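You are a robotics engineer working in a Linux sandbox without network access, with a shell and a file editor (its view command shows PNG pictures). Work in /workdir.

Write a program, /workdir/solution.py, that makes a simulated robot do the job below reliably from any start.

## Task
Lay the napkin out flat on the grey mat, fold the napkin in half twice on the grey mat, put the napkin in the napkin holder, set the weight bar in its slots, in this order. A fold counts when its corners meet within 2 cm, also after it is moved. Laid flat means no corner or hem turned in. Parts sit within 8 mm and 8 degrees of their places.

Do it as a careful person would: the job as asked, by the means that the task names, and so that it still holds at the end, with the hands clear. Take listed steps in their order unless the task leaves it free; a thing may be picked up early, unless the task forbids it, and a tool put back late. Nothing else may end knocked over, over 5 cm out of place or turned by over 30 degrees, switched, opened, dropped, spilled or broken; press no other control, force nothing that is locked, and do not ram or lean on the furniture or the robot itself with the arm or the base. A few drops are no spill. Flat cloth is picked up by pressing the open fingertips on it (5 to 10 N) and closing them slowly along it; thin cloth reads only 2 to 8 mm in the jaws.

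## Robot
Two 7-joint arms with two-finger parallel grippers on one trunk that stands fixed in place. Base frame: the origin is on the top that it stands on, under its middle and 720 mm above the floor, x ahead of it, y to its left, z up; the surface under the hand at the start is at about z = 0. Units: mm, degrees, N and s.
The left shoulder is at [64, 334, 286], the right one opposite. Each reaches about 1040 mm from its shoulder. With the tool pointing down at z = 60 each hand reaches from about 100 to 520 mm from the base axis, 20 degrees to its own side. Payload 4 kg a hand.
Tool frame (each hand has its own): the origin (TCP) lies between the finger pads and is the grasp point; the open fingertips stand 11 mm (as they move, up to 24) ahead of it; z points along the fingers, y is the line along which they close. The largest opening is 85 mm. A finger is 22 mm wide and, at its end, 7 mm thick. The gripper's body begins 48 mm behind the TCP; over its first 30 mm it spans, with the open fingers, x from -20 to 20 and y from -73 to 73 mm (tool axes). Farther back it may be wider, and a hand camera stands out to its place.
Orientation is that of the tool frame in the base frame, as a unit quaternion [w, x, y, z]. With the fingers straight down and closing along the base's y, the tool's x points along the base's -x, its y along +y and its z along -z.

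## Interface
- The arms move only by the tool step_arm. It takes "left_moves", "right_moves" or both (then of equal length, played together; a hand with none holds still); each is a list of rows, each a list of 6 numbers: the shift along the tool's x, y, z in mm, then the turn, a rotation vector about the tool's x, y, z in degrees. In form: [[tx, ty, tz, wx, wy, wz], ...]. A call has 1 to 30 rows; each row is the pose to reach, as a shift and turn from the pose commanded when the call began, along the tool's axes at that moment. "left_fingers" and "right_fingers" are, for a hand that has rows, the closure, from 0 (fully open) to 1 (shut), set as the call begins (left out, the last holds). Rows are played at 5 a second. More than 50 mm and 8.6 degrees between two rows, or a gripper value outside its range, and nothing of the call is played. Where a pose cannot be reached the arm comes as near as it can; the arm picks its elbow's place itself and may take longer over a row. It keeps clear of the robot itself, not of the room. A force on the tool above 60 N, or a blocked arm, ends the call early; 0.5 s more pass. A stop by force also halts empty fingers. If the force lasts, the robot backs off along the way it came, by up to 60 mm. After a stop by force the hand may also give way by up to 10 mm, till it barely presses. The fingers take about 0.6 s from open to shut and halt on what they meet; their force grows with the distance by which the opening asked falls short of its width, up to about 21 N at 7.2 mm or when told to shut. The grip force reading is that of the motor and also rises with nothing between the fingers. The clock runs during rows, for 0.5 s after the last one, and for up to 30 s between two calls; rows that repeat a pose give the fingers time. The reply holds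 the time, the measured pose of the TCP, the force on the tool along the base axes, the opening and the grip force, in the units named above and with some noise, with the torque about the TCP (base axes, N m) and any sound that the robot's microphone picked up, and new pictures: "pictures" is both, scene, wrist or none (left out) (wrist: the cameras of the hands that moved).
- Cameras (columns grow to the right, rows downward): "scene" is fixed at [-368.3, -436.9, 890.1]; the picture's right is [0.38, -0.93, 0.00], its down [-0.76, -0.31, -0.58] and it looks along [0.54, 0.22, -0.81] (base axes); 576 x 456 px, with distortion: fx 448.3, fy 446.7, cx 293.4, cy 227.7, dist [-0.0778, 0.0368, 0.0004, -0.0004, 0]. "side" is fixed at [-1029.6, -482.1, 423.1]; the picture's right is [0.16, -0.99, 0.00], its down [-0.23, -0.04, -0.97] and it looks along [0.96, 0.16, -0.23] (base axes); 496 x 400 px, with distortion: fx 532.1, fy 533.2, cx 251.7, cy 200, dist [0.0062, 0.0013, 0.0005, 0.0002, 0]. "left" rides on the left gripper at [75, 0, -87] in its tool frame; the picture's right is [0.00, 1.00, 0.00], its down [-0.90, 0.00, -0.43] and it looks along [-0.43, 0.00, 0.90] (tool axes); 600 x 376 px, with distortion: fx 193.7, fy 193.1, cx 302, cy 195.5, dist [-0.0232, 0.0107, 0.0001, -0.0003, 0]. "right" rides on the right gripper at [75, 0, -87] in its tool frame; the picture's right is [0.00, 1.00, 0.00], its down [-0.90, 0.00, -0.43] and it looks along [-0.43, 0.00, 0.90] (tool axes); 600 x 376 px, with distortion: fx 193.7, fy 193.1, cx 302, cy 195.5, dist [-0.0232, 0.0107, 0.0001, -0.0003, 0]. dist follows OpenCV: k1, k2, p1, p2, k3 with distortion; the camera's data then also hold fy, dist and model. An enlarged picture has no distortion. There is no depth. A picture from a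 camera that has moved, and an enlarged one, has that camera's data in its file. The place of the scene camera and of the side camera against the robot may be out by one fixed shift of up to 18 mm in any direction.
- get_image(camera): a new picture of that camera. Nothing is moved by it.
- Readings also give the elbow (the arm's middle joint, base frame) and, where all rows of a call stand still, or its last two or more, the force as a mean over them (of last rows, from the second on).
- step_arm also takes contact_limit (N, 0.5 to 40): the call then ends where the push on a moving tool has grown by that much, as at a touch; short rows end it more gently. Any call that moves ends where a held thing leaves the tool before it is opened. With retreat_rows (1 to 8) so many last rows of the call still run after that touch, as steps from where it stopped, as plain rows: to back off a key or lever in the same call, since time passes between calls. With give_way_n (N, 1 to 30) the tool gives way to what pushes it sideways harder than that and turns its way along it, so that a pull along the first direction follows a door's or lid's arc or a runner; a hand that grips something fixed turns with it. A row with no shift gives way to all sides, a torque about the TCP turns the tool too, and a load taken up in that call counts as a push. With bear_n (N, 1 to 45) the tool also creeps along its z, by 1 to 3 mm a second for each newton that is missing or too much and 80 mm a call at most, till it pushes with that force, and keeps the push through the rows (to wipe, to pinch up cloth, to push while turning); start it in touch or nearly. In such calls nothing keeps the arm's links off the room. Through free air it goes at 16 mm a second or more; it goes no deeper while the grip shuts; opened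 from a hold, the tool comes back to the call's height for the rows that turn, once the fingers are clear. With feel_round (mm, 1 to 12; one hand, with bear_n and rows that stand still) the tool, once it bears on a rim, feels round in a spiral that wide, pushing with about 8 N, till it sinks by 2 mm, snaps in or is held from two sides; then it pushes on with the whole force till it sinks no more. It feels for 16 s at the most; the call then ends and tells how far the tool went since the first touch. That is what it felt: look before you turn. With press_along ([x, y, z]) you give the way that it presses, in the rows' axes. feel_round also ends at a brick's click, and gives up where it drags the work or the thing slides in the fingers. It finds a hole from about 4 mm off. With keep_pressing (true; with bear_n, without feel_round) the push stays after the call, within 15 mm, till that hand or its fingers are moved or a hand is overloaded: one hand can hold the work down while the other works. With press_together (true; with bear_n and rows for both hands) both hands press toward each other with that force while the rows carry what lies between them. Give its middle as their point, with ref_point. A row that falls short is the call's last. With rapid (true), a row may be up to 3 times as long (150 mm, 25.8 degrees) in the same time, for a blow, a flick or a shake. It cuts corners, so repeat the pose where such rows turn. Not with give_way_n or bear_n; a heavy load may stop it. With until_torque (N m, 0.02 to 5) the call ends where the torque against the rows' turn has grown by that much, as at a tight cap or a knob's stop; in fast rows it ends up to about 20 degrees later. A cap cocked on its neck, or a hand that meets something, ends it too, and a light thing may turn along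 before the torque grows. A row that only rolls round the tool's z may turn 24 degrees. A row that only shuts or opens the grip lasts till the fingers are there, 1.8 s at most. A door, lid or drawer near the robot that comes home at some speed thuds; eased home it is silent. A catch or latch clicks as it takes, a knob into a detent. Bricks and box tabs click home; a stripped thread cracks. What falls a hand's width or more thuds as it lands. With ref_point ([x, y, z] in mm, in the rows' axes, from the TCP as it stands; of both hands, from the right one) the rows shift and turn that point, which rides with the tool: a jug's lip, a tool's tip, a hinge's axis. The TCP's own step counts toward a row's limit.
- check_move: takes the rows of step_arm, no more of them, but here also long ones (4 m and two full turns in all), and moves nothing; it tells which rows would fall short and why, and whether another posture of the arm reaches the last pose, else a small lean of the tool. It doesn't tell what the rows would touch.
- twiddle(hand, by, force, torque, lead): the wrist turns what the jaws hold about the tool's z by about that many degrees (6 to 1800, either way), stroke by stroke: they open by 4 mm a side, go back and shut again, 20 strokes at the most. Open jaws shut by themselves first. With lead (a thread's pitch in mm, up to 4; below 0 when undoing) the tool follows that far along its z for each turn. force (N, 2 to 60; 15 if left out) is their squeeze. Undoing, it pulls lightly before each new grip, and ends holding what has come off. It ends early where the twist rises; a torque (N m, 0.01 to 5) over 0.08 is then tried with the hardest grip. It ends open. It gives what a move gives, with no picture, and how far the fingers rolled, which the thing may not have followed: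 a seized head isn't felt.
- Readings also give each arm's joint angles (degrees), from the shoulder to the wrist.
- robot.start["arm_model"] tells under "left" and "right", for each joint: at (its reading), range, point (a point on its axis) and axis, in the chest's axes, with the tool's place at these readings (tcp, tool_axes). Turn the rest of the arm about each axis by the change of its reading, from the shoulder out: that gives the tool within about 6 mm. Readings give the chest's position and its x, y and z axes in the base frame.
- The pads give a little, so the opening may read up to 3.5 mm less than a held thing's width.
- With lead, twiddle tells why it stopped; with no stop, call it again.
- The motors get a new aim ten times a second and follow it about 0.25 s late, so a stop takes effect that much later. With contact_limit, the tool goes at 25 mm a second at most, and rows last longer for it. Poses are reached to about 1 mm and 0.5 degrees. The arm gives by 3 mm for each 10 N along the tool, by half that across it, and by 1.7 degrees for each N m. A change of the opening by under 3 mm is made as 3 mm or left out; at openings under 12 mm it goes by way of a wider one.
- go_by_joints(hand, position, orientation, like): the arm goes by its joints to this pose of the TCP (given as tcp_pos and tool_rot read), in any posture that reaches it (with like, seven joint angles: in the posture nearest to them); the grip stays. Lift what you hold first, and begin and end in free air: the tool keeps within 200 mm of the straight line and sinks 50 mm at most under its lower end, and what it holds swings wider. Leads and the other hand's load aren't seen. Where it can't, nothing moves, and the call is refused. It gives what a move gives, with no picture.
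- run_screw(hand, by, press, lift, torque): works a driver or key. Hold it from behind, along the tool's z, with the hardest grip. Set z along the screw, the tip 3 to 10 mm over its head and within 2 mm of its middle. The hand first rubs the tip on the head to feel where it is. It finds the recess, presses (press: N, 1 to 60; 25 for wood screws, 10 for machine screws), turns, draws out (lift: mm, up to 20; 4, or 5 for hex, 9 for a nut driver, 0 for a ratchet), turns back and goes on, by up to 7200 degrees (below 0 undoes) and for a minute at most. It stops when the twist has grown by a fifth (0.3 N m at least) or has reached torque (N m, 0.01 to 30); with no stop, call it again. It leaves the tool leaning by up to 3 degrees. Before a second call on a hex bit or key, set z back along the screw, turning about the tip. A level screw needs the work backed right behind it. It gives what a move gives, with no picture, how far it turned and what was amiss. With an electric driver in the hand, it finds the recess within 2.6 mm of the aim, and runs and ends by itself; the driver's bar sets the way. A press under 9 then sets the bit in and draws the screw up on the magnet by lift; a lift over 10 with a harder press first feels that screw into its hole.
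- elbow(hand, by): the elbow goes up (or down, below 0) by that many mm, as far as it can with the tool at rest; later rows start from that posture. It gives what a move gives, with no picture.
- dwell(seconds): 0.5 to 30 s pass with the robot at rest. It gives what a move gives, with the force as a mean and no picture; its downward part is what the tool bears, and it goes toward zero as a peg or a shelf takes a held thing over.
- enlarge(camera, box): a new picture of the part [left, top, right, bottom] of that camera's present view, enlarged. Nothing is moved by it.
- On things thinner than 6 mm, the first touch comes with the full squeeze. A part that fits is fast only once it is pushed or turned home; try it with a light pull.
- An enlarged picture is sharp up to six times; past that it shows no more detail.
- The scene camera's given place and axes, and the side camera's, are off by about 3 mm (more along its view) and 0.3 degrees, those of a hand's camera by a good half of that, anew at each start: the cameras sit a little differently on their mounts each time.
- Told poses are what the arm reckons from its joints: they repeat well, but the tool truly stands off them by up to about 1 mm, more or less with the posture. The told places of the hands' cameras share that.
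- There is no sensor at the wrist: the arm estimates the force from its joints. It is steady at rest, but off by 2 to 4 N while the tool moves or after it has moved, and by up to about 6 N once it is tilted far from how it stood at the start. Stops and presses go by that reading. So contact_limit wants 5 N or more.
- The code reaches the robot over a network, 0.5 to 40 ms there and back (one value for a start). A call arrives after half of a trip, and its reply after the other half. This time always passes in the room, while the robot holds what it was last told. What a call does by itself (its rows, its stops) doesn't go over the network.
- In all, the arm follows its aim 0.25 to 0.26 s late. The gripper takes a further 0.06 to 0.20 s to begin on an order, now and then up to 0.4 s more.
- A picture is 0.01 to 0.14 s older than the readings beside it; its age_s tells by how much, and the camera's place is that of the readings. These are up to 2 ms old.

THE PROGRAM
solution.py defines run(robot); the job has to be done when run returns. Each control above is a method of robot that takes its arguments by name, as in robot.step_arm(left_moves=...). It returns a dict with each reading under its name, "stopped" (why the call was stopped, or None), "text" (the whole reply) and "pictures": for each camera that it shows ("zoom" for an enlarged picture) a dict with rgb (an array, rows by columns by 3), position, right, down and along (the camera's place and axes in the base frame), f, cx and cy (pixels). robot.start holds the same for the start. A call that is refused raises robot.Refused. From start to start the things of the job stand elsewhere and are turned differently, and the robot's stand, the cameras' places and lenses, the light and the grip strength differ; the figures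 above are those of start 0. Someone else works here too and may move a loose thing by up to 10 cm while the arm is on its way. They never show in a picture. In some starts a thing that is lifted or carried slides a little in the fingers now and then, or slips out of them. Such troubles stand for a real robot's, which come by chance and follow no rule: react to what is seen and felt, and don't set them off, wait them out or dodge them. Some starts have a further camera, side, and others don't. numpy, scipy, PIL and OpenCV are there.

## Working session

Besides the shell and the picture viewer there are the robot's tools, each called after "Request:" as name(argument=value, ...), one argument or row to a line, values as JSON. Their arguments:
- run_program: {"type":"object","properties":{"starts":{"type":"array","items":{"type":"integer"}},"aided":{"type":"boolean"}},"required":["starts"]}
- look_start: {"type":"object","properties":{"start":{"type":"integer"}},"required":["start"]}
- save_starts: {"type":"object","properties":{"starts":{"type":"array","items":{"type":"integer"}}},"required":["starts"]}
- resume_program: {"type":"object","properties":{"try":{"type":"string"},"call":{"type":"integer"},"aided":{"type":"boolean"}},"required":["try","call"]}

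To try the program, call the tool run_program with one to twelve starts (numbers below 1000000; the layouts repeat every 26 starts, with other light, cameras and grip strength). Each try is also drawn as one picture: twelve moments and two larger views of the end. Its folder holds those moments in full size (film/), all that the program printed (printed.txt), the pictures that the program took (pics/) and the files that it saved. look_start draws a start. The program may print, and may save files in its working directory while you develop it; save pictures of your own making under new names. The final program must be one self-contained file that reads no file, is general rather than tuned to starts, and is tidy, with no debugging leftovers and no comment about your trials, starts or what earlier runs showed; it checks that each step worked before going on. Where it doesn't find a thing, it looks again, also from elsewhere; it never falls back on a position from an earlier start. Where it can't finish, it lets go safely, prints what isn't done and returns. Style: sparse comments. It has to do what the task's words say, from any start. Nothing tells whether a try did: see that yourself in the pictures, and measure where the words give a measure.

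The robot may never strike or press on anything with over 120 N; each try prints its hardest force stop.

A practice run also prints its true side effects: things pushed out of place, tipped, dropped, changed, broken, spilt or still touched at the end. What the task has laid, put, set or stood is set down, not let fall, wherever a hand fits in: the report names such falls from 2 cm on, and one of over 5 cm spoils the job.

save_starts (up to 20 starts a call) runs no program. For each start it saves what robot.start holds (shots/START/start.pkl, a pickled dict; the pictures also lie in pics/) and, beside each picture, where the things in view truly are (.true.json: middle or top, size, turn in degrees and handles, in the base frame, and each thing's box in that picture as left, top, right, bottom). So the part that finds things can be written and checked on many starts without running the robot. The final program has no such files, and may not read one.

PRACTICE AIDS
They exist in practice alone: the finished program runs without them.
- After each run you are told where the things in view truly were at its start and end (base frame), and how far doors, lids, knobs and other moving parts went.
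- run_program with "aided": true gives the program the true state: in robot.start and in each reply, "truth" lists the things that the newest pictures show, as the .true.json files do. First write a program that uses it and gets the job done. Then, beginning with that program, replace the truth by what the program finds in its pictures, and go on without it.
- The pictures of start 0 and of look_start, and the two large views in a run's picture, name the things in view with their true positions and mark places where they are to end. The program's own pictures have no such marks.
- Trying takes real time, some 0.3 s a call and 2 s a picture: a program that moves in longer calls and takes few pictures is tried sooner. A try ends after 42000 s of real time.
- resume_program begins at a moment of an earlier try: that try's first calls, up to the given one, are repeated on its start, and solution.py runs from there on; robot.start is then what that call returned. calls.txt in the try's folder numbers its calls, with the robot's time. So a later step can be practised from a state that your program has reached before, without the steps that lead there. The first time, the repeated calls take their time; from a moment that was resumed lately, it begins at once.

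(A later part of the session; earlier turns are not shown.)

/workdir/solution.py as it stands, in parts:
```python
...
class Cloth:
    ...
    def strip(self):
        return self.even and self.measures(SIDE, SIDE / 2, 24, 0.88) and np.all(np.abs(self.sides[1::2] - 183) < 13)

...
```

View /workdir/start0/pics/000_scene.png

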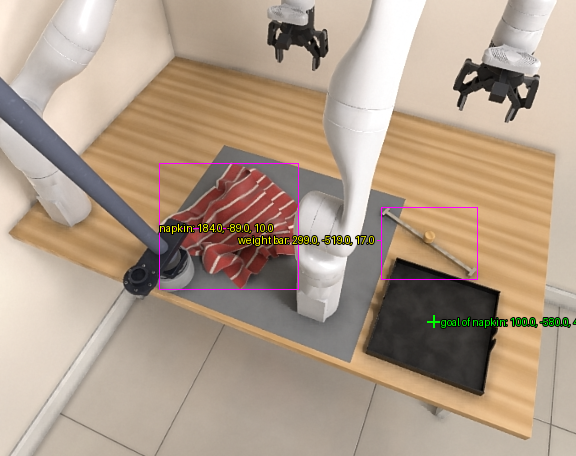

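```bash
cd /workdir && sed -n 1003,1099p solution.py && sed -n 1239,1307p solution.py; for s in $(seq 324 335); do echo "$s $(tail -n1 runs/319_start$s/calls.txt | cut -c1-60) | $(stat -c %y runs/319_start$s/solution.py | cut -c12-19) $(stat -c %y runs/319_start$s/film.png | cut -c12-19)"; done; nproc
```

```text
    # Putting away

    def trail(self):
        """The angle by which the trailing napkin lies off the hand's line, and how far its hem lags."""
        (tip, R), distance = self.hands.pose('right'), 140
        back = -unit(R[:2, 1])
        plan = self.hands.plan('right', tip[:2] + distance * back, 6.0, 150)
        behind, aside = np.array([back, left_of(back)]) @ (plan.xy[largest(plan.cloth())] - tip[:2]).T
        across, along = aside[np.abs(behind - distance) < 15], behind[(np.abs(aside + 50) < 20) & (behind > 100)]
        if len(across) < 100 or len(along) < 100 or abs(np.ptp(across) - SIDE / 2) > 35:
            return 0.0, TRAIL
        lag = np.clip(2 * along.mean() - 100, TRAIL - 14, TRAIL + 18)
        return np.clip(heading((distance, np.percentile(across, (2, 98)).mean())), -7, 7), lag

    def take_packet(self, inward):
        """Pinches the middle of the last fold. Where it wedges the fingers, they shut again leaning the other way."""
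        hands, centre, bite, opening = self.hands, self.cloth.centre, 39, 51
        yaw = heading(inward) + 90
        hands.move({'right': [((380, -400, 200), tool(90))]})
        hands.hover({'right': (centre - 80 * inward, tool(yaw))}, opening, 110)
        plan = Plan(hands.picture('right'), centre - 170, centre + 170, 10.0, 1.0)
        grip = plan.edge(largest(plan.cloth()), centre, -inward, 10) + (bite - opening / 2) * inward
        hands.pinch({'right': (grip, tool(yaw, heading(inward), 10))}, opening)
        for lean in (-10, -18):
            if hands.width('right') > WEDGED:
                hands.stay(['right'], 1, opening=24)
                hands.move({'right': [(hands.tip('right') + (0, 0, 2), tool(yaw, heading(inward), lean))]})
                hands.stay(['right'], 1, opening=0)
        hands.check_grip(['right'])
        return grip

    def put_away(self):
        """Trails the folded napkin round to the holder and over its rim."""
        hands, inward = self.hands, left_of(self.cloth.far)
        self.find_holder()
        centre, yaw = self.holder
        grip = self.take_packet(inward)

        def stations(goal, course, *places):
            return [at(goal + x * direction(course) + y * direction(course + 90), z) for x, y, z in places]
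        way = [at(grip - 8 * inward, 22), at(grip - 45 * inward, 32)]
        way += stations(centre, yaw, (277, 302, 32), (297, 202, 32), (297, -68, 32))
        hands.carry({'right': list(trailing(way, grip, inward))}, pace=30, pictures='wrist')
        drift, lag = self.trail()
        # Held by a ridge that wedges the fingers, the napkin comes to lie farther on and more to the right.
        ahead, aside = (8.5, 6.3) if hands.width('right') > WEDGED else (2, 1.7)
        goal = centre + (ahead - lag / 2) * direction(yaw) + aside * direction(yaw + 90)
        swing = [(375 - AXLE * direction(angle)[0], -AXLE * direction(angle)[1], 32) for angle in (90, 67, 45, 22, 0)]
        rest = stations(goal, yaw - drift, *swing, (215, 0, 80), (100, 0, 85), (115, 0, 36), (0, 0, 27))
        hands.carry({'right': list(trailing(way + rest, grip, inward))[len(way):]}, pace=30)
        hands.stay(['right'], 1, opening=38)
        self.stowed, self.lack = True, 30
        hands.rise(['right'], 110)
        hands.shift({'right': (60, -100, 40)})

    def napkin_in_holder(self):
        centre, yaw = self.holder
        self.plan = Plan(self.look(at(centre + [115, -20], 300), opening=0), centre - 170, centre + 170, 8.0, 1.0)
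        offsets = (self.plan.xy - centre) @ np.array([direction(yaw), direction(yaw + 90)]).T
        return Cloth(self.plan, self.plan.pile() & (np.abs(offsets) < 113).all(-1))

    def tidy(self):
        """Evens the corners where carrying has drawn the top layer back. Long strokes would take the inner layers along."""
        cloth = self.napkin_in_holder()
        corner, far, inward = cloth.square[2], cloth.far, left_of(cloth.far)
        force, gap = 4.5, np.inf
        for attempt in range(8):
            # The stripes repeat; the length from the hems to the fold tells roughly how much the top layer lacks.
            length = (corner - self.plan.edge(cloth.mask, corner + 50 * inward, -far)) @ far
            guess = corner - np.clip((2 * length - SIDE + self.lack) / 2, 10, 45) * far + 3 * inward
            upper = self.upper_corner(self.plan, guess, inward, -far, 'right')
            outer = corner + max((cloth.square[2] - corner) @ far - 4, 0) * far
            short, narrow = (0, 0) if upper is None else np.maximum(((outer - upper) @ far, (upper - outer) @ inward), 0)
            before, gap, self.lack = gap, np.hypot(short, narrow), max(short - 9, 10)
            if gap < min(6 + 4 * attempt, 13) or attempt == 7:
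                break
            force = min(force + (gap > before - 1), 7)
            start = upper - 75 * far + 48 * inward
            end = start + min(short + 2, 16) * far - np.clip(narrow + short / 4 - 5, 0, 12) * inward
            R = reachable('right', start, heading(far) + 90)
            self.hands.drag({'right': (start, R)}, {'right': (end, R)}, 5, force, 8.0)
            cloth = self.napkin_in_holder()
        if gap > 24 or not cloth.measures(SIDE / 2, SIDE / 2, 45, 0.75):
            self.fetch()
            raise Failed('the napkin has come undone in the holder')
        self.tidied = True

    def fetch(self):
        """Draws the napkin out of the holder again."""
        hands, grip = self.hands, self.holder[0] + [55, 0]
        goal = {'right': (grip, reachable('right', grip, 90))}
        hands.hover(goal, 51)
        hands.pinch(goal, 51, 8.0)
        hands.settle(goal)
        hands.carry({'right': [(at(grip, 120), goal['right'][1]), (at(grip + [280, 0], 140), tool(90))]}, pace=25)
        self.stowed, self.folds = False, 0

    # The order of things

    def spread(self, hand):
        """Lays out at length what hangs from one hand."""
        hands = self.hands
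        other, side = ('right', 1) if hand == 'left' else ('left', -1)
        hands.stay([other], 1, opening=40)
        hands.move({other: [((450, -90 - 300 * side, 300), hands.pose(other)[1])]})
        tip, R = hands.pose(hand)
        way = (340, -60 + 60 * side, max(tip[2], 140)), (470, -40 + 90 * side, 130), (620, -30 + 140 * side, 45)
        hands.move({hand: [(p, tool(heading(-R[:, 0]))) for p in way]}, pace=30)
        self.from_far = True

    def let_go(self):
        """Sets down what is still held and takes the hands up."""
        hands = self.hands
        holding = [hand for hand in HANDS if hands.holds(hand)]
        if len(holding) == 1 and self.folds == 0 and hands.tip(holding[0])[2] > 90 and hands.width(holding[0]) < 10:
            self.spread(holding[0])
        if holding:
            hands.rise(holding, 30, contact_limit=8.0)
            hands.stay(holding, 1, opening=50)
        self.clear_hands()

    def next_step(self):
        if self.stowed:
            return self.set_bar() if self.tidied else self.tidy()
        cloth = self.survey()
        if not self.parked:
            self.park_bar()
        elif self.folds == 2 and cloth.packet():
            self.put_away()
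        elif self.folds == 1 and cloth.strip() and self.strip_tries < 7:
            self.strip_tries += 1
            if cloth.square[1][0] < BASES['right'][0] + SHOULDER:
                self.draw_strip()
            else:
                self.second_fold()
        elif not cloth.flat():
            self.folds = 0
            self.lay_flat()
        elif cloth.centre[0] > 280:
            self.skew()
            self.survey()
            self.slide_home()
        else:
            self.first_fold()

    def undone(self):
        steps = (('lay the napkin flat and fold it', self.folds > 0), ('fold it again', self.folds > 1),
                 ('put it in the holder', self.tidied), ('set the weight bar in its slots', self.done))
        return [step for step, done in steps if not done]


def run(robot):
    job, troubles = Job(robot), Counter()
    for _ in range(70):
        try:
            job.next_step()
        except (Failed, robot.Refused) as trouble:
            troubles[str(trouble)] += 1
            with suppress(Failed, robot.Refused):
                job.let_go()
        if job.done:
            return
        if max(troubles.values(), default=0) > 12:
            break
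    print('Not done:', '; '.join(job.undone()))
    print('Troubles:', '; '.join(troubles))
324 187 362.7 s step_arm | 09:19:43 00:00:00
325 238 460.6 s step_arm | 09:19:43 00:00:00
326 299 575.6 s step_arm | 09:19:19 00:00:00
327 230 446.6 s step_arm | 09:19:46 00:00:00
328 185 364.8 s step_arm | 09:19:43 00:00:00
329 248 460.5 s step_arm | 09:19:20 00:00:00
330 211 405.0 s step_arm | 09:19:20 00:00:00
331 235 450.5 s step_arm | 09:19:45 00:00:00
332 963 2210.0 s step_arm | 09:19:20 00:00:00
333 191 383.7 s step_arm | 09:19:19 00:00:00
334 221 420.9 s step_arm | 09:19:19 00:00:00
335 257 478.6 s step_arm | 09:19:45 00:00:00
2
```

```bash
cd /workdir; python3 - <<'E'
import glob,os,re,collections,time
R=collections.defaultdict(list)
for d in glob.glob('runs/*_start*'):
    r=int(os.path.basename(d).split('_')[0])
    try:
        l=open(d+'/calls.txt').read().strip().split('\n')[-1]
        R[r].append((d.split('start')[1],l[:24],os.path.getmtime(d+'/solution.py'),os.path.getmtime(d+'/film.png')))
    except Exception as e: pass
for r in sorted(R):
    v=R[r]
    if len(v)>=8 and r>200:
        t0=min(x[2] for x in v)
        print(r,len(v),sorted(round((x[3]-t0)/60) for x in v))
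E
```

```text
209 12 [-29983524, -29983524, -29983524, -29983524, -29983524, -29983524, -29983524, -29983524, -29983524, -29983524, -29983524, -29983524]
216 12 [-29983553, -29983553, -29983553, -29983553, -29983553, -29983553, -29983553, -29983553, -29983553, -29983553, -29983553, -29983553]
217 12 [-29983566, -29983566, -29983566, -29983566, -29983566, -29983566, -29983566, -29983566, -29983566, -29983566, -29983566, -29983566]
219 12 [-29983600, -29983600, -29983600, -29983600, -29983600, -29983600, -29983600, -29983600, -29983600, -29983600, -29983600, -29983600]
224 12 [-29983636, -29983636, -29983636, -29983636, -29983636, -29983636, -29983636, -29983636, -29983636, -29983636, -29983636, -29983636]
225 12 [-29983653, -29983653, -29983653, -29983653, -29983653, -29983653, -29983653, -29983653, -29983653, -29983653, -29983653, -29983653]
240 12 [-29983729, -29983729, -29983729, -29983729, -29983729, -29983729, -29983729, -29983729, -29983729, -29983729, -29983729, -29983729]
246 12 [-29983757, -29983757, -29983757, -29983757, -29983757, -29983757, -29983757, -29983757, -29983757, -29983757, -29983757, -29983757]
247 12 [-29983773, -29983773, -29983773, -29983773, -29983773, -29983773, -29983773, -29983773, -29983773, -29983773, -29983773, -29983773]
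258 12 [-29983833, -29983833, -29983833, -29983833, -29983833, -29983833, -29983833, -29983833, -29983833, -29983833, -29983833, -29983833]
261 10 [-29983854, -29983854, -29983854, -29983854, -29983854, -29983854, -29983854, -29983854, -29983854, -29983854]
262 12 [-29983862, -29983862, -29983862, -29983862, -29983862, -29983862, -29983862, -29983862, -29983862, -29983862, -29983862, -29983862]
264 12 [-29983885, -29983885, -29983885, -29983885, -29983885, -29983885, -29983885, -29983885, -29983885, -29983885, -29983885, -29983885]
269 12 [-29983917, -29983917, -29983917, -29983917, -29983917, -29983917, -29983917, -29983917, -29983917, -29983917, -29983917, -29983917]
284 12 [-29984005, -29984005, -29984005, -29984005, -29984005, -29984005, -29984005, -29984005, -29984005, -29984005, -29984005, -29984005]
311 12 [-29984117, -29984117, -29984117, -29984117, -29984117, -29984117, -29984117, -29984117, -29984117, -29984117, -29984117, -29984117]
319 12 [-29984239, -29984239, -29984239, -29984239, -29984239, -29984239, -29984239, -29984239, -29984239, -29984239, -29984239, -29984239]
```

Request:
run_program(
  starts=[336,337,338,339,340,341,342,343,344,345],
)

```text
start 336: the program ran to its end; ended at 375 s after 192 calls; force stops 0; side effects: none; picture: runs/320_start336/film.png
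truly, at the start (base frame, mm): napkin middle [266.0, -130.0, 12.0], its own corners [[101.0, -7.0, 1.0], [161.0, -273.0, 1.0], [314.0, -282.0, 11.0], [296.0, -13.0, 34.0]], 52% lying open; grey mat top [182.0, -180.0, 0.0], turned -90.0 degrees; napkin holder top [100.0, -580.0, 4.0], turned -90.0 degrees; weight bar middle [294.0, -608.0, 17.0], turned -114.0 degrees; napkin holder middle [100.0, -580.0, 21.0], turned -90.0 degrees
truly, at the end (base frame, mm): napkin middle [96.0, -578.0, 8.0], its own corners [[187.0, -670.0, 5.0], [179.0, -664.0, 13.0], [188.0, -665.0, 12.0], [186.0, -675.0, 5.0]], 26% lying open; grey mat top [182.0, -180.0, 0.0], turned -90.0 degrees; napkin holder top [100.0, -580.0, 4.0], turned -90.0 degrees; weight bar middle [100.0, -581.0, 35.0], turned -90.0 degrees; napkin holder middle [100.0, -580.0, 21.0], turned -90.0 degrees

start 337: the program ran to its end; ended at 370 s after 180 calls; force stops 0; side effects: none; picture: runs/320_start337/film.png
truly, at the start (base frame, mm): napkin middle [247.0, -68.0, 10.0], its own corners [[165.0, 106.0, 1.0], [92.0, -159.0, 2.0], [211.0, -177.0, 2.0], [344.0, 56.0, 4.0]], 53% lying open; grey mat top [182.0, -180.0, 0.0], turned -90.0 degrees; napkin holder top [100.0, -580.0, 4.0], turned -90.0 degrees; weight bar middle [290.0, -459.0, 17.0], turned -103.0 degrees; napkin holder middle [100.0, -580.0, 21.0], turned -90.0 degrees
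truly, at the end (base frame, mm): napkin middle [99.0, -582.0, 8.0], its own corners [[189.0, -670.0, 5.0], [185.0, -670.0, 10.0], [189.0, -668.0, 10.0], [191.0, -677.0, 5.0]], 26% lying open; grey mat top [182.0, -180.0, 0.0], turned -90.0 degrees; napkin holder top [100.0, -580.0, 4.0], turned -90.0 degrees; weight bar middle [100.0, -582.0, 35.0], turned -90.0 degrees; napkin holder middle [100.0, -580.0, 21.0], turned -90.0 degrees

start 338: the program ran to its end; ended at 389 s after 187 calls; force stops 0; side effects: none; picture: runs/320_start338/film.png
truly, at the start (base frame, mm): napkin middle [184.0, -89.0, 10.0], its own corners [[99.0, 96.0, 8.0], [20.0, -163.0, 1.0], [156.0, -241.0, 4.0], [326.0, 29.0, 2.0]], 57% lying open; grey mat top [182.0, -180.0, 0.0], turned -90.0 degrees; napkin holder top [100.0, -580.0, 4.0], turned -90.0 degrees; weight bar middle [299.0, -519.0, 17.0], turned -112.0 degrees
truly, at the end (base frame, mm): napkin middle [100.0, -580.0, 8.0], its own corners [[189.0, -674.0, 5.0], [180.0, -668.0, 12.0], [187.0, -670.0, 13.0], [191.0, -676.0, 5.0]], 26% lying open; grey mat top [182.0, -180.0, 0.0], turned -90.0 degrees; napkin holder top [100.0, -580.0, 4.0], turned -90.0 degrees; weight bar middle [101.0, -580.0, 35.0], turned -90.0 degrees; napkin holder middle [100.0, -580.0, 21.0], turned -90.0 degrees

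start 339: the program ran to its end; ended at 402 s after 207 calls; force stops 0; side effects: none; picture: runs/320_start339/film.png
truly, at the start (base frame, mm): napkin middle [239.0, -159.0, 11.0], its own corners [[129.0, 10.0, 8.0], [87.0, -256.0, 1.0], [210.0, -273.0, 13.0], [341.0, -21.0, 1.0]], 53% lying open; grey mat top [182.0, -180.0, 0.0], turned -90.0 degrees; napkin holder top [100.0, -580.0, 4.0], turned -90.0 degrees; weight bar middle [267.0, -630.0, 17.0], turned 90.0 degrees; napkin holder middle [100.0, -580.0, 21.0], turned -90.0 degrees
truly, at the end (base frame, mm): napkin middle [98.0, -574.0, 8.0], its own corners [[193.0, -664.0, 5.0], [183.0, -657.0, 12.0], [196.0, -655.0, 12.0], [192.0, -664.0, 6.0]], 26% lying open; grey mat top [182.0, -180.0, 0.0], turned -90.0 degrees; napkin holder top [100.0, -580.0, 4.0], turned -90.0 degrees; weight bar middle [99.0, -582.0, 35.0], turned 90.0 degrees; napkin holder middle [100.0, -580.0, 21.0], turned -90.0 degrees

start 340: the program ran to its end; ended at 415 s after 211 calls; force stops 0; side effects: none; picture: runs/320_start340/film.png
truly, at the start (base frame, mm): napkin middle [209.0, -63.0, 10.0], its own corners [[65.0, 79.0, 1.0], [72.0, -196.0, 1.0], [211.0, -198.0, 12.0], [352.0, 112.0, 24.0]], 56% lying open; grey mat top [182.0, -180.0, 0.0], turned -90.0 degrees; napkin holder top [100.0, -580.0, 4.0], turned -90.0 degrees; weight bar middle [273.0, -563.0, 17.0], turned -83.0 degrees; napkin holder middle [100.0, -580.0, 21.0], turned -90.0 degrees
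truly, at the end (base frame, mm): napkin middle [102.0, -578.0, 8.0], its own corners [[189.0, -674.0, 5.0], [181.0, -666.0, 11.0], [191.0, -668.0, 12.0], [187.0, -676.0, 5.0]], 26% lying open; grey mat top [182.0, -180.0, 0.0], turned -90.0 degrees; napkin holder top [100.0, -580.0, 4.0], turned -90.0 degrees; weight bar middle [100.0, -578.0, 35.0], turned -90.0 degrees; napkin holder middle [100.0, -580.0, 21.0], turned -90.0 degrees

start 341: the program ran to its end; ended at 424 s after 215 calls; force stops 0; side effects: none; picture: runs/320_start341/film.png
truly, at the start (base frame, mm): napkin middle [221.0, -142.0, 11.0], its own corners [[81.0, -4.0, 1.0], [103.0, -277.0, 1.0], [221.0, -274.0, 2.0], [278.0, 8.0, 2.0]], 53% lying open; grey mat top [182.0, -180.0, 0.0], turned -90.0 degrees; napkin holder top [100.0, -580.0, 4.0], turned -90.0 degrees; weight bar middle [293.0, -529.0, 17.0], turned -82.0 degrees; napkin holder middle [100.0, -580.0, 21.0], turned -90.0 degrees
truly, at the end (base frame, mm): napkin middle [103.0, -587.0, 8.0], its own corners [[188.0, -678.0, 5.0], [178.0, -679.0, 11.0], [194.0, -677.0, 9.0], [187.0, -688.0, 5.0]], 26% lying open; grey mat top [182.0, -180.0, 0.0], turned -90.0 degrees; napkin holder top [100.0, -580.0, 4.0], turned -90.0 degrees; weight bar middle [100.0, -581.0, 35.0], turned -90.0 degrees; napkin holder middle [100.0, -580.0, 21.0], turned -90.0 degrees

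start 342: the program ran to its end; ended at 377 s after 186 calls; force stops 0; side effects: none; picture: runs/320_start342/film.png
truly, at the start (base frame, mm): napkin middle [215.0, -120.0, 10.0], its own corners [[74.0, 35.0, 1.0], [73.0, -244.0, 1.0], [212.0, -250.0, 13.0], [299.0, 18.0, 2.0]], 57% lying open; grey mat top [182.0, -180.0, 0.0], turned -90.0 degrees; napkin holder top [100.0, -580.0, 4.0], turned -90.0 degrees; weight bar middle [283.0, -641.0, 17.0], turned 79.0 degrees; napkin holder middle [100.0, -580.0, 21.0], turned -90.0 degrees
truly, at the end (base frame, mm): napkin middle [98.0, -579.0, 8.0], its own corners [[192.0, -672.0, 5.0], [183.0, -661.0, 11.0], [192.0, -660.0, 10.0], [191.0, -670.0, 6.0]], 26% lying open; grey mat top [182.0, -180.0, 0.0], turned -90.0 degrees; napkin holder top [100.0, -580.0, 4.0], turned -90.0 degrees; weight bar middle [100.0, -580.0, 35.0], turned 90.0 degrees; napkin holder middle [100.0, -580.0, 21.0], turned -90.0 degrees

start 343: the program ran to its end; ended at 387 s after 190 calls; force stops 0; side effects: none; picture: runs/320_start343/film.png
truly, at the start (base frame, mm): napkin middle [235.0, -65.0, 12.0], its own corners [[85.0, 71.0, 14.0], [97.0, -201.0, 1.0], [256.0, -192.0, 2.0], [367.0, 108.0, 3.0]], 56% lying open; grey mat top [182.0, -130.0, 0.0], turned -90.0 degrees; napkin holder top [100.0, -530.0, 4.0], turned -90.0 degrees; weight bar middle [296.0, -474.0, 17.0], turned -77.0 degrees; napkin holder middle [100.0, -530.0, 21.0], turned -90.0 degrees
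truly, at the end (base frame, mm): napkin middle [100.0, -520.0, 8.0], its own corners [[192.0, -605.0, 5.0], [190.0, -604.0, 9.0], [202.0, -601.0, 8.0], [193.0, -608.0, 6.0]], 26% lying open; grey mat top [182.0, -130.0, 0.0], turned -90.0 degrees; napkin holder top [100.0, -530.0, 4.0], turned -90.0 degrees; weight bar middle [100.0, -530.0, 35.0], turned -90.0 degrees; napkin holder middle [100.0, -530.0, 21.0], turned -90.0 degrees

start 344: the program ran to its end; ended at 413 s after 210 calls; force stops 0; side effects: none; picture: runs/320_start344/film.png
truly, at the start (base frame, mm): napkin middle [223.0, -140.0, 10.0], its own corners [[77.0, 4.0, 1.0], [87.0, -268.0, 1.0], [228.0, -286.0, 1.0], [293.0, 24.0, 1.0]], 55% lying open; grey mat top [182.0, -180.0, 0.0], turned -90.0 degrees; napkin holder top [100.0, -580.0, 4.0], turned -90.0 degrees; weight bar middle [298.0, -495.0, 17.0], turned -94.0 degrees
truly, at the end (base frame, mm): napkin middle [94.0, -580.0, 8.0], its own corners [[182.0, -671.0, 5.0], [179.0, -667.0, 10.0], [185.0, -669.0, 10.0], [186.0, -677.0, 5.0]], 26% lying open; grey mat top [182.0, -180.0, 0.0], turned -90.0 degrees; napkin holder top [100.0, -580.0, 4.0], turned -90.0 degrees; weight bar middle [101.0, -583.0, 35.0], turned -90.0 degrees; napkin holder middle [100.0, -580.0, 21.0], turned -90.0 degrees

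start 345: the program ran to its end; ended at 407 s after 207 calls; force stops 0; side effects: none; picture: runs/320_start345/film.png
truly, at the start (base frame, mm): napkin middle [267.0, -108.0, 11.0], its own corners [[80.0, -24.0, 1.0], [197.0, -272.0, 1.0], [341.0, -230.0, 4.0], [317.0, 104.0, 4.0]], 58% lying open; grey mat top [182.0, -180.0, 0.0], turned -90.0 degrees; napkin holder top [100.0, -580.0, 4.0], turned -90.0 degrees; weight bar middle [271.0, -450.0, 17.0], turned -79.0 degrees; napkin holder middle [100.0, -580.0, 21.0], turned -90.0 degrees
truly, at the end (base frame, mm): napkin middle [98.0, -575.0, 8.0], its own corners [[190.0, -665.0, 5.0], [182.0, -661.0, 12.0], [190.0, -661.0, 12.0], [190.0, -669.0, 5.0]], 28% lying open; grey mat top [182.0, -180.0, 0.0], turned -90.0 degrees; napkin holder top [100.0, -580.0, 4.0], turned -90.0 degrees; weight bar middle [101.0, -580.0, 35.0], turned -90.0 degrees; napkin holder middle [100.0, -580.0, 21.0], turned -90.0 degrees
```

```bash
cd /workdir && python3 - <<'E'
import numpy as np, itertools
D={336:([96,-578],[[187,-670,5],[179,-664,13],[188,-665,12],[186,-675,5]],[100,-581],-580),
337:([99,-582],[[189,-670,5],[185,-670,10],[189,-668,10],[191,-677,5]],[100,-582],-580),
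338:([100,-580],[[189,-674,5],[180,-668,12],[187,-670,13],[191,-676,5]],[101,-580],-580),
339:([98,-574],[[193,-664,5],[183,-657,12],[196,-655,12],[192,-664,6]],[99,-582],-580),
340:([102,-578],[[189,-674,5],[181,-666,11],[191,-668,12],[187,-676,5]],[100,-578],-580),
341:([103,-587],[[188,-678,5],[178,-679,11],[194,-677,9],[187,-688,5]],[100,-581],-580),
342:([98,-579],[[192,-672,5],[183,-661,11],[192,-660,10],[191,-670,6]],[100,-580],-580),
343:([100,-520],[[192,-605,5],[190,-604,9],[202,-601,8],[193,-608,6]],[100,-530],-530),
344:([94,-580],[[182,-671,5],[179,-667,10],[185,-669,10],[186,-677,5]],[101,-583],-580),
345:([98,-575],[[190,-665,5],[182,-661,12],[190,-661,12],[190,-669,5]],[101,-580],-580)}
for s,(m,c,b,y) in D.items():
    c=np.array(c,float);h=np.array([100,y])
    print(s,'spread %.1f middle %.1f bar %.1f'%(max(np.linalg.norm(p-q) for p,q in itertools.combinations(c,2)),np.linalg.norm(m-h),np.linalg.norm(b-h)))
E
cat runs/320_start*/printed.txt; ls runs/320_start336/film; sed -n 1100,1238p solution.py; tail -n 25 runs/320_start339/calls.txt | cut -c1-160; cat w/mont.py
```

```text
336 spread 15.3 middle 4.5 bar 1.0
337 spread 10.5 middle 2.2 bar 2.0
338 spread 15.3 middle 0.0 bar 1.0
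339 spread 14.1 middle 6.3 bar 2.2
340 spread 13.1 middle 2.8 bar 2.0
341 spread 16.2 middle 7.6 bar 1.0
342 spread 15.4 middle 2.2 bar 0.0
343 spread 12.4 middle 10.0 bar 0.0
344 spread 13.2 middle 6.0 bar 3.2
345 spread 13.3 middle 5.4 bar 1.0
00_0s.png
01_28s.png
02_47s.png
03_71s.png
04_94s.png
05_112s.png
06_142s.png
07_166s.png
08_206s.png
09_259s.png
10_304s.png
11_375s.png
    # The weight bar

    def find_bar(self):
        """Its middle, its heading and the height of its foot: on the table, or else on the holder."""
        for shape, place in product((BAR, FALLEN_BAR), ((430, -470, 400), (480, -330, 420), (330, -560, 450))):
            picture = self.look(place, slanted(90), opening=0)
            score, centre, along = locate(picture, shape, shape.height, (170, -770), (715, -250), range(0, shape.period, 3))
            if self.stowed and (score < 0.55 or np.abs(centre - self.holder[0]).max() < 110):
                found = self.bar_on_holder(centre if score > 0.55 else self.holder[0])
                if found is not None:
                    return *found, RIM
            elif score > 0.55:
                return centre, along, 0.0
        raise Unclear('the weight bar was not found')

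    def bar_on_holder(self, near):
        """The place of its knob and the bar's heading, or None."""
        centre, yaw = self.holder
        picture = self.look(at(near + [45, 0], 300), opening=0)
        low, high = np.maximum(near - 85, centre - 112), np.minimum(near + 85, centre + 112)
        score, knob, _ = locate(picture, KNOB, RIM + 32, low, high, [0])
        if score < 0.25:
            return None
        return knob, locate(picture, BAR, RIM + 10, knob - 20, knob + 20, yaw + np.arange(45, 136, 3))[2]

    def sight_bar(self, centre, yaw, reach, shape=BAR):
        """How well and where the hand's newest picture shows the bar near a place, and the heading across it."""
        headings = [yaw + turn + side for turn in range(76, 105, 2) for side in range(0, shape.period, 180)]
        score, centre, along = locate(self.hands.picture('right'), shape, shape.height, centre - reach, centre + reach, headings)
        return score, centre, along - 90

    def right_bar(self, centre, across, yaw):
        """Stands a bar that lies on its side on its feet again."""
        hands = self.hands
        knob, yaw = centre - 19 * direction(across), wrap(across, yaw - 90)
        R = slanted(yaw) if direction(across) @ direction(yaw) < 0 else reachable('right', knob, yaw)
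        rolled = Rotation.from_rotvec(55 * at(direction(across + 90), 0), degrees=True).as_matrix() @ R
        place = ROOM + 130 * rolled[:2, 2]

        def route(*stations):
            return {'right': [(at(p, z) + 5 * R[:, 2], R) for p, z, R in stations]}
        hands.move(route((knob, 55, R)), opening=50)
        hands.move(route((knob, 13, R)), pace=8, contact_limit=7.0)
        hands.stay(['right'], 1, opening=0)
        self.check_bar()
        hands.carry(route((knob, 32, R), (place, 32, rolled), (place, 28, rolled)), pace=20)
        hands.stay(['right'], 1, opening=50)

    def take_bar(self, centre, along, level):
        """Grips the knob, closing along the bar. Gives the bar's place, the hand's yaw and the height of the bar's foot."""
        hands = self.hands
        yaw = wrap(along - 90, 68 if centre[0] > 500 else -25 if centre[0] > 400 else -90)
        if not hands.reaches('right', [on_knob(centre, yaw, height) for height in (65, 0)]):
            yaw = wrap(yaw + 180, -90, 360)
        if level == 0:
            hands.move({'right': [on_knob(centre + 20 * direction(yaw), yaw, 65)]}, opening=50, pictures='wrist')
            fallen, *lying = self.sight_bar(centre, yaw, 30, FALLEN_BAR)
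            upright, centre, yaw = self.sight_bar(centre, yaw, 40)
            if fallen > max(upright, 0.4) + 0.3:
                self.right_bar(*lying, yaw)
                raise Failed('the weight bar had fallen over')
            if upright < 0.4:
                raise Unclear('the weight bar is not where it was expected')
        hands.move({'right': [on_knob(centre, yaw, 2 * level + 30)]}, opening=50)
        if not hands.move({'right': [on_knob(centre, yaw, 0)]}, pace=8, contact_limit=7.0):
            hands.shift({'right': (0, 0, 4)})
        hands.stay(['right'], 1, opening=0, pictures='wrist')
        self.check_bar()
        return centre, yaw, level

    def check_bar(self):
        if not 17 < self.hands.width('right') < 28:
            raise Failed('the weight bar is not in the fingers')

    def carry_bar(self, *stations, pace=28):
        self.hands.carry({'right': [on_knob(*station) for station in stations]}, pace=pace)
        self.check_bar()

    def lower_bar(self, place, yaw, height):
        """Goes down till the bar meets something; gives the height reached."""
        self.hands.move({'right': [on_knob(place, yaw, height)]}, pace=5, contact_limit=7.0)
        return self.hands.tip('right')[2] - on_knob(place, yaw, 0)[0][2]

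    def release_bar(self, place, yaw):
        self.check_bar()
        self.hands.stay(['right'], 1, opening=50)
        self.hands.move({'right': [on_knob(place, yaw, 110)]})

    def shift_bar(self, centre, yaw, level, place, aim):
        """Carries the gripped bar low over the table and lays it down; it is turned where there is room."""
        height, turning = POSTS + 16 if level else 18, np.array([ROOM[0], place[1]])
        turn = [(turning, (yaw + aim) / 2, 18), (turning, aim, 18)] if abs(yaw - aim) > 45 else []
        over = [(centre + [170, 0], yaw, height)] if level else []
        self.carry_bar((centre, yaw, height), *over, *turn, (place, aim, 18))
        self.lower_bar(place, aim, -4)
        self.release_bar(place, aim)

    def park_bar(self):
        """Moves the bar to where neither the leaning hand nor the trailing napkin meets it."""
        centre, along, level = self.find_bar()
        if centre[0] - BAR.size * abs(direction(along)[0]) < PARK[0] - 50:
            self.shift_bar(*self.take_bar(centre, along, level), PARK, 180)
        self.parked = True

    def set_bar(self):
        """The bar is laid before the holder and gripped afresh there, for it may turn in the fingers on a long way."""
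        self.clear_hands()
        self.find_holder()
        slots, aim = self.holder
        across, stage = direction(aim), slots + 200 * direction(aim) - 25 * direction(aim + 90)
        centre, yaw, level = self.take_bar(*self.find_bar())
        if level or np.linalg.norm(centre - stage) > 40 or abs(yaw - aim) > 20:
            self.shift_bar(centre, yaw, level, stage, aim)
            self.tidied = level == 0
            return
        score, seen, seen_yaw = self.sight_bar(centre, yaw, 8)
        if score > 0.4:
            slots, aim = slots + ((centre - seen) @ across - 0.7) * across, aim + yaw - seen_yaw
        self.carry_bar((centre, yaw, 18), (slots + 160 * across, aim, RIM + 18),
                       (slots + 70 * across, aim, POSTS + 16), (slots, aim, POSTS + 16))
        for ahead, aside in ((0, 0), (3, 0), (-3, 0), (0, 3), (0, -3)):
            place = slots + ahead * across + aside * left_of(across)
            self.carry_bar((place, aim, POSTS + 12))
            if self.lower_bar(place, aim, RIM - 6) < RIM + 5:
                self.release_bar(place, aim)
                return self.check_seat()
            self.hands.rise(['right'], on_knob(place, aim, POSTS + 12)[0][2])
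        self.shift_bar(slots, aim, RIM, stage, aim)

    def check_seat(self):
        """The knob has to stand over the middle; a bar that does not show well is seated again, twice at most."""
        centre, yaw = self.holder
        found = self.bar_on_holder(centre)
        shown = locate(self.hands.picture('right'), BAR, RIM + 10, centre - 4, centre + 4, yaw + np.arange(88, 93))[0] > 0.38
        self.seatings += 1
        if found is None or np.linalg.norm(found[0] - centre) > 8 or not (shown or self.seatings > 2):
            raise Failed('the weight bar is not in its slots')
        self.done = True

183 353.6 s step_arm
184 355.0 s step_arm
185 356.7 s step_arm
186 357.8 s step_arm
187 364.4 s step_arm
188 365.5 s step_arm
189 366.2 s step_arm
190 367.3 s step_arm
191 371.1 s go_by_joints
192 371.9 s step_arm
193 372.6 s go_by_joints
194 375.5 s step_arm
195 377.9 s step_arm
196 382.0 s step_arm
197 383.4 s check_move
198 386.5 s step_arm
199 388.6 s step_arm
200 390.3 s step_arm
201 391.9 s step_arm
202 395.0 s step_arm
203 396.4 s step_arm
204 398.9 s step_arm
205 400.0 s step_arm
206 401.2 s step_arm
207 402.1 s step_arm
import sys, cv2, numpy as np, os
out, cols, files = sys.argv[1], int(sys.argv[2]), sys.argv[3:]
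W = int(os.environ.get('W', 600)); H = int(os.environ.get('H', 400))
ims = []
for f in files:
    im = cv2.imread(f); s = min(W / im.shape[1], H / im.shape[0])
    im = cv2.resize(im, None, fx=s, fy=s, interpolation=cv2.INTER_AREA if s < 1 else cv2.INTER_CUBIC)
    c = np.zeros((H, W, 3), np.uint8); c[:im.shape[0], :im.shape[1]] = im[:H, :W]
    lab = os.path.basename(f)[:-4]
    if os.environ.get('D'): lab = f.split('/')[1] + ' ' + lab
    cv2.putText(c, lab, (4, 14), 0, 0.5, (0, 0, 0), 3); cv2.putText(c, lab, (4, 14), 0, 0.5, (0, 255, 255), 1)
    ims.append(c)
while len(ims) % cols: ims.append(ims[0] * 0)
cv2.imwrite(out, np.vstack([np.hstack(ims[i:i + cols]) for i in range(0, len(ims), cols)]))
```

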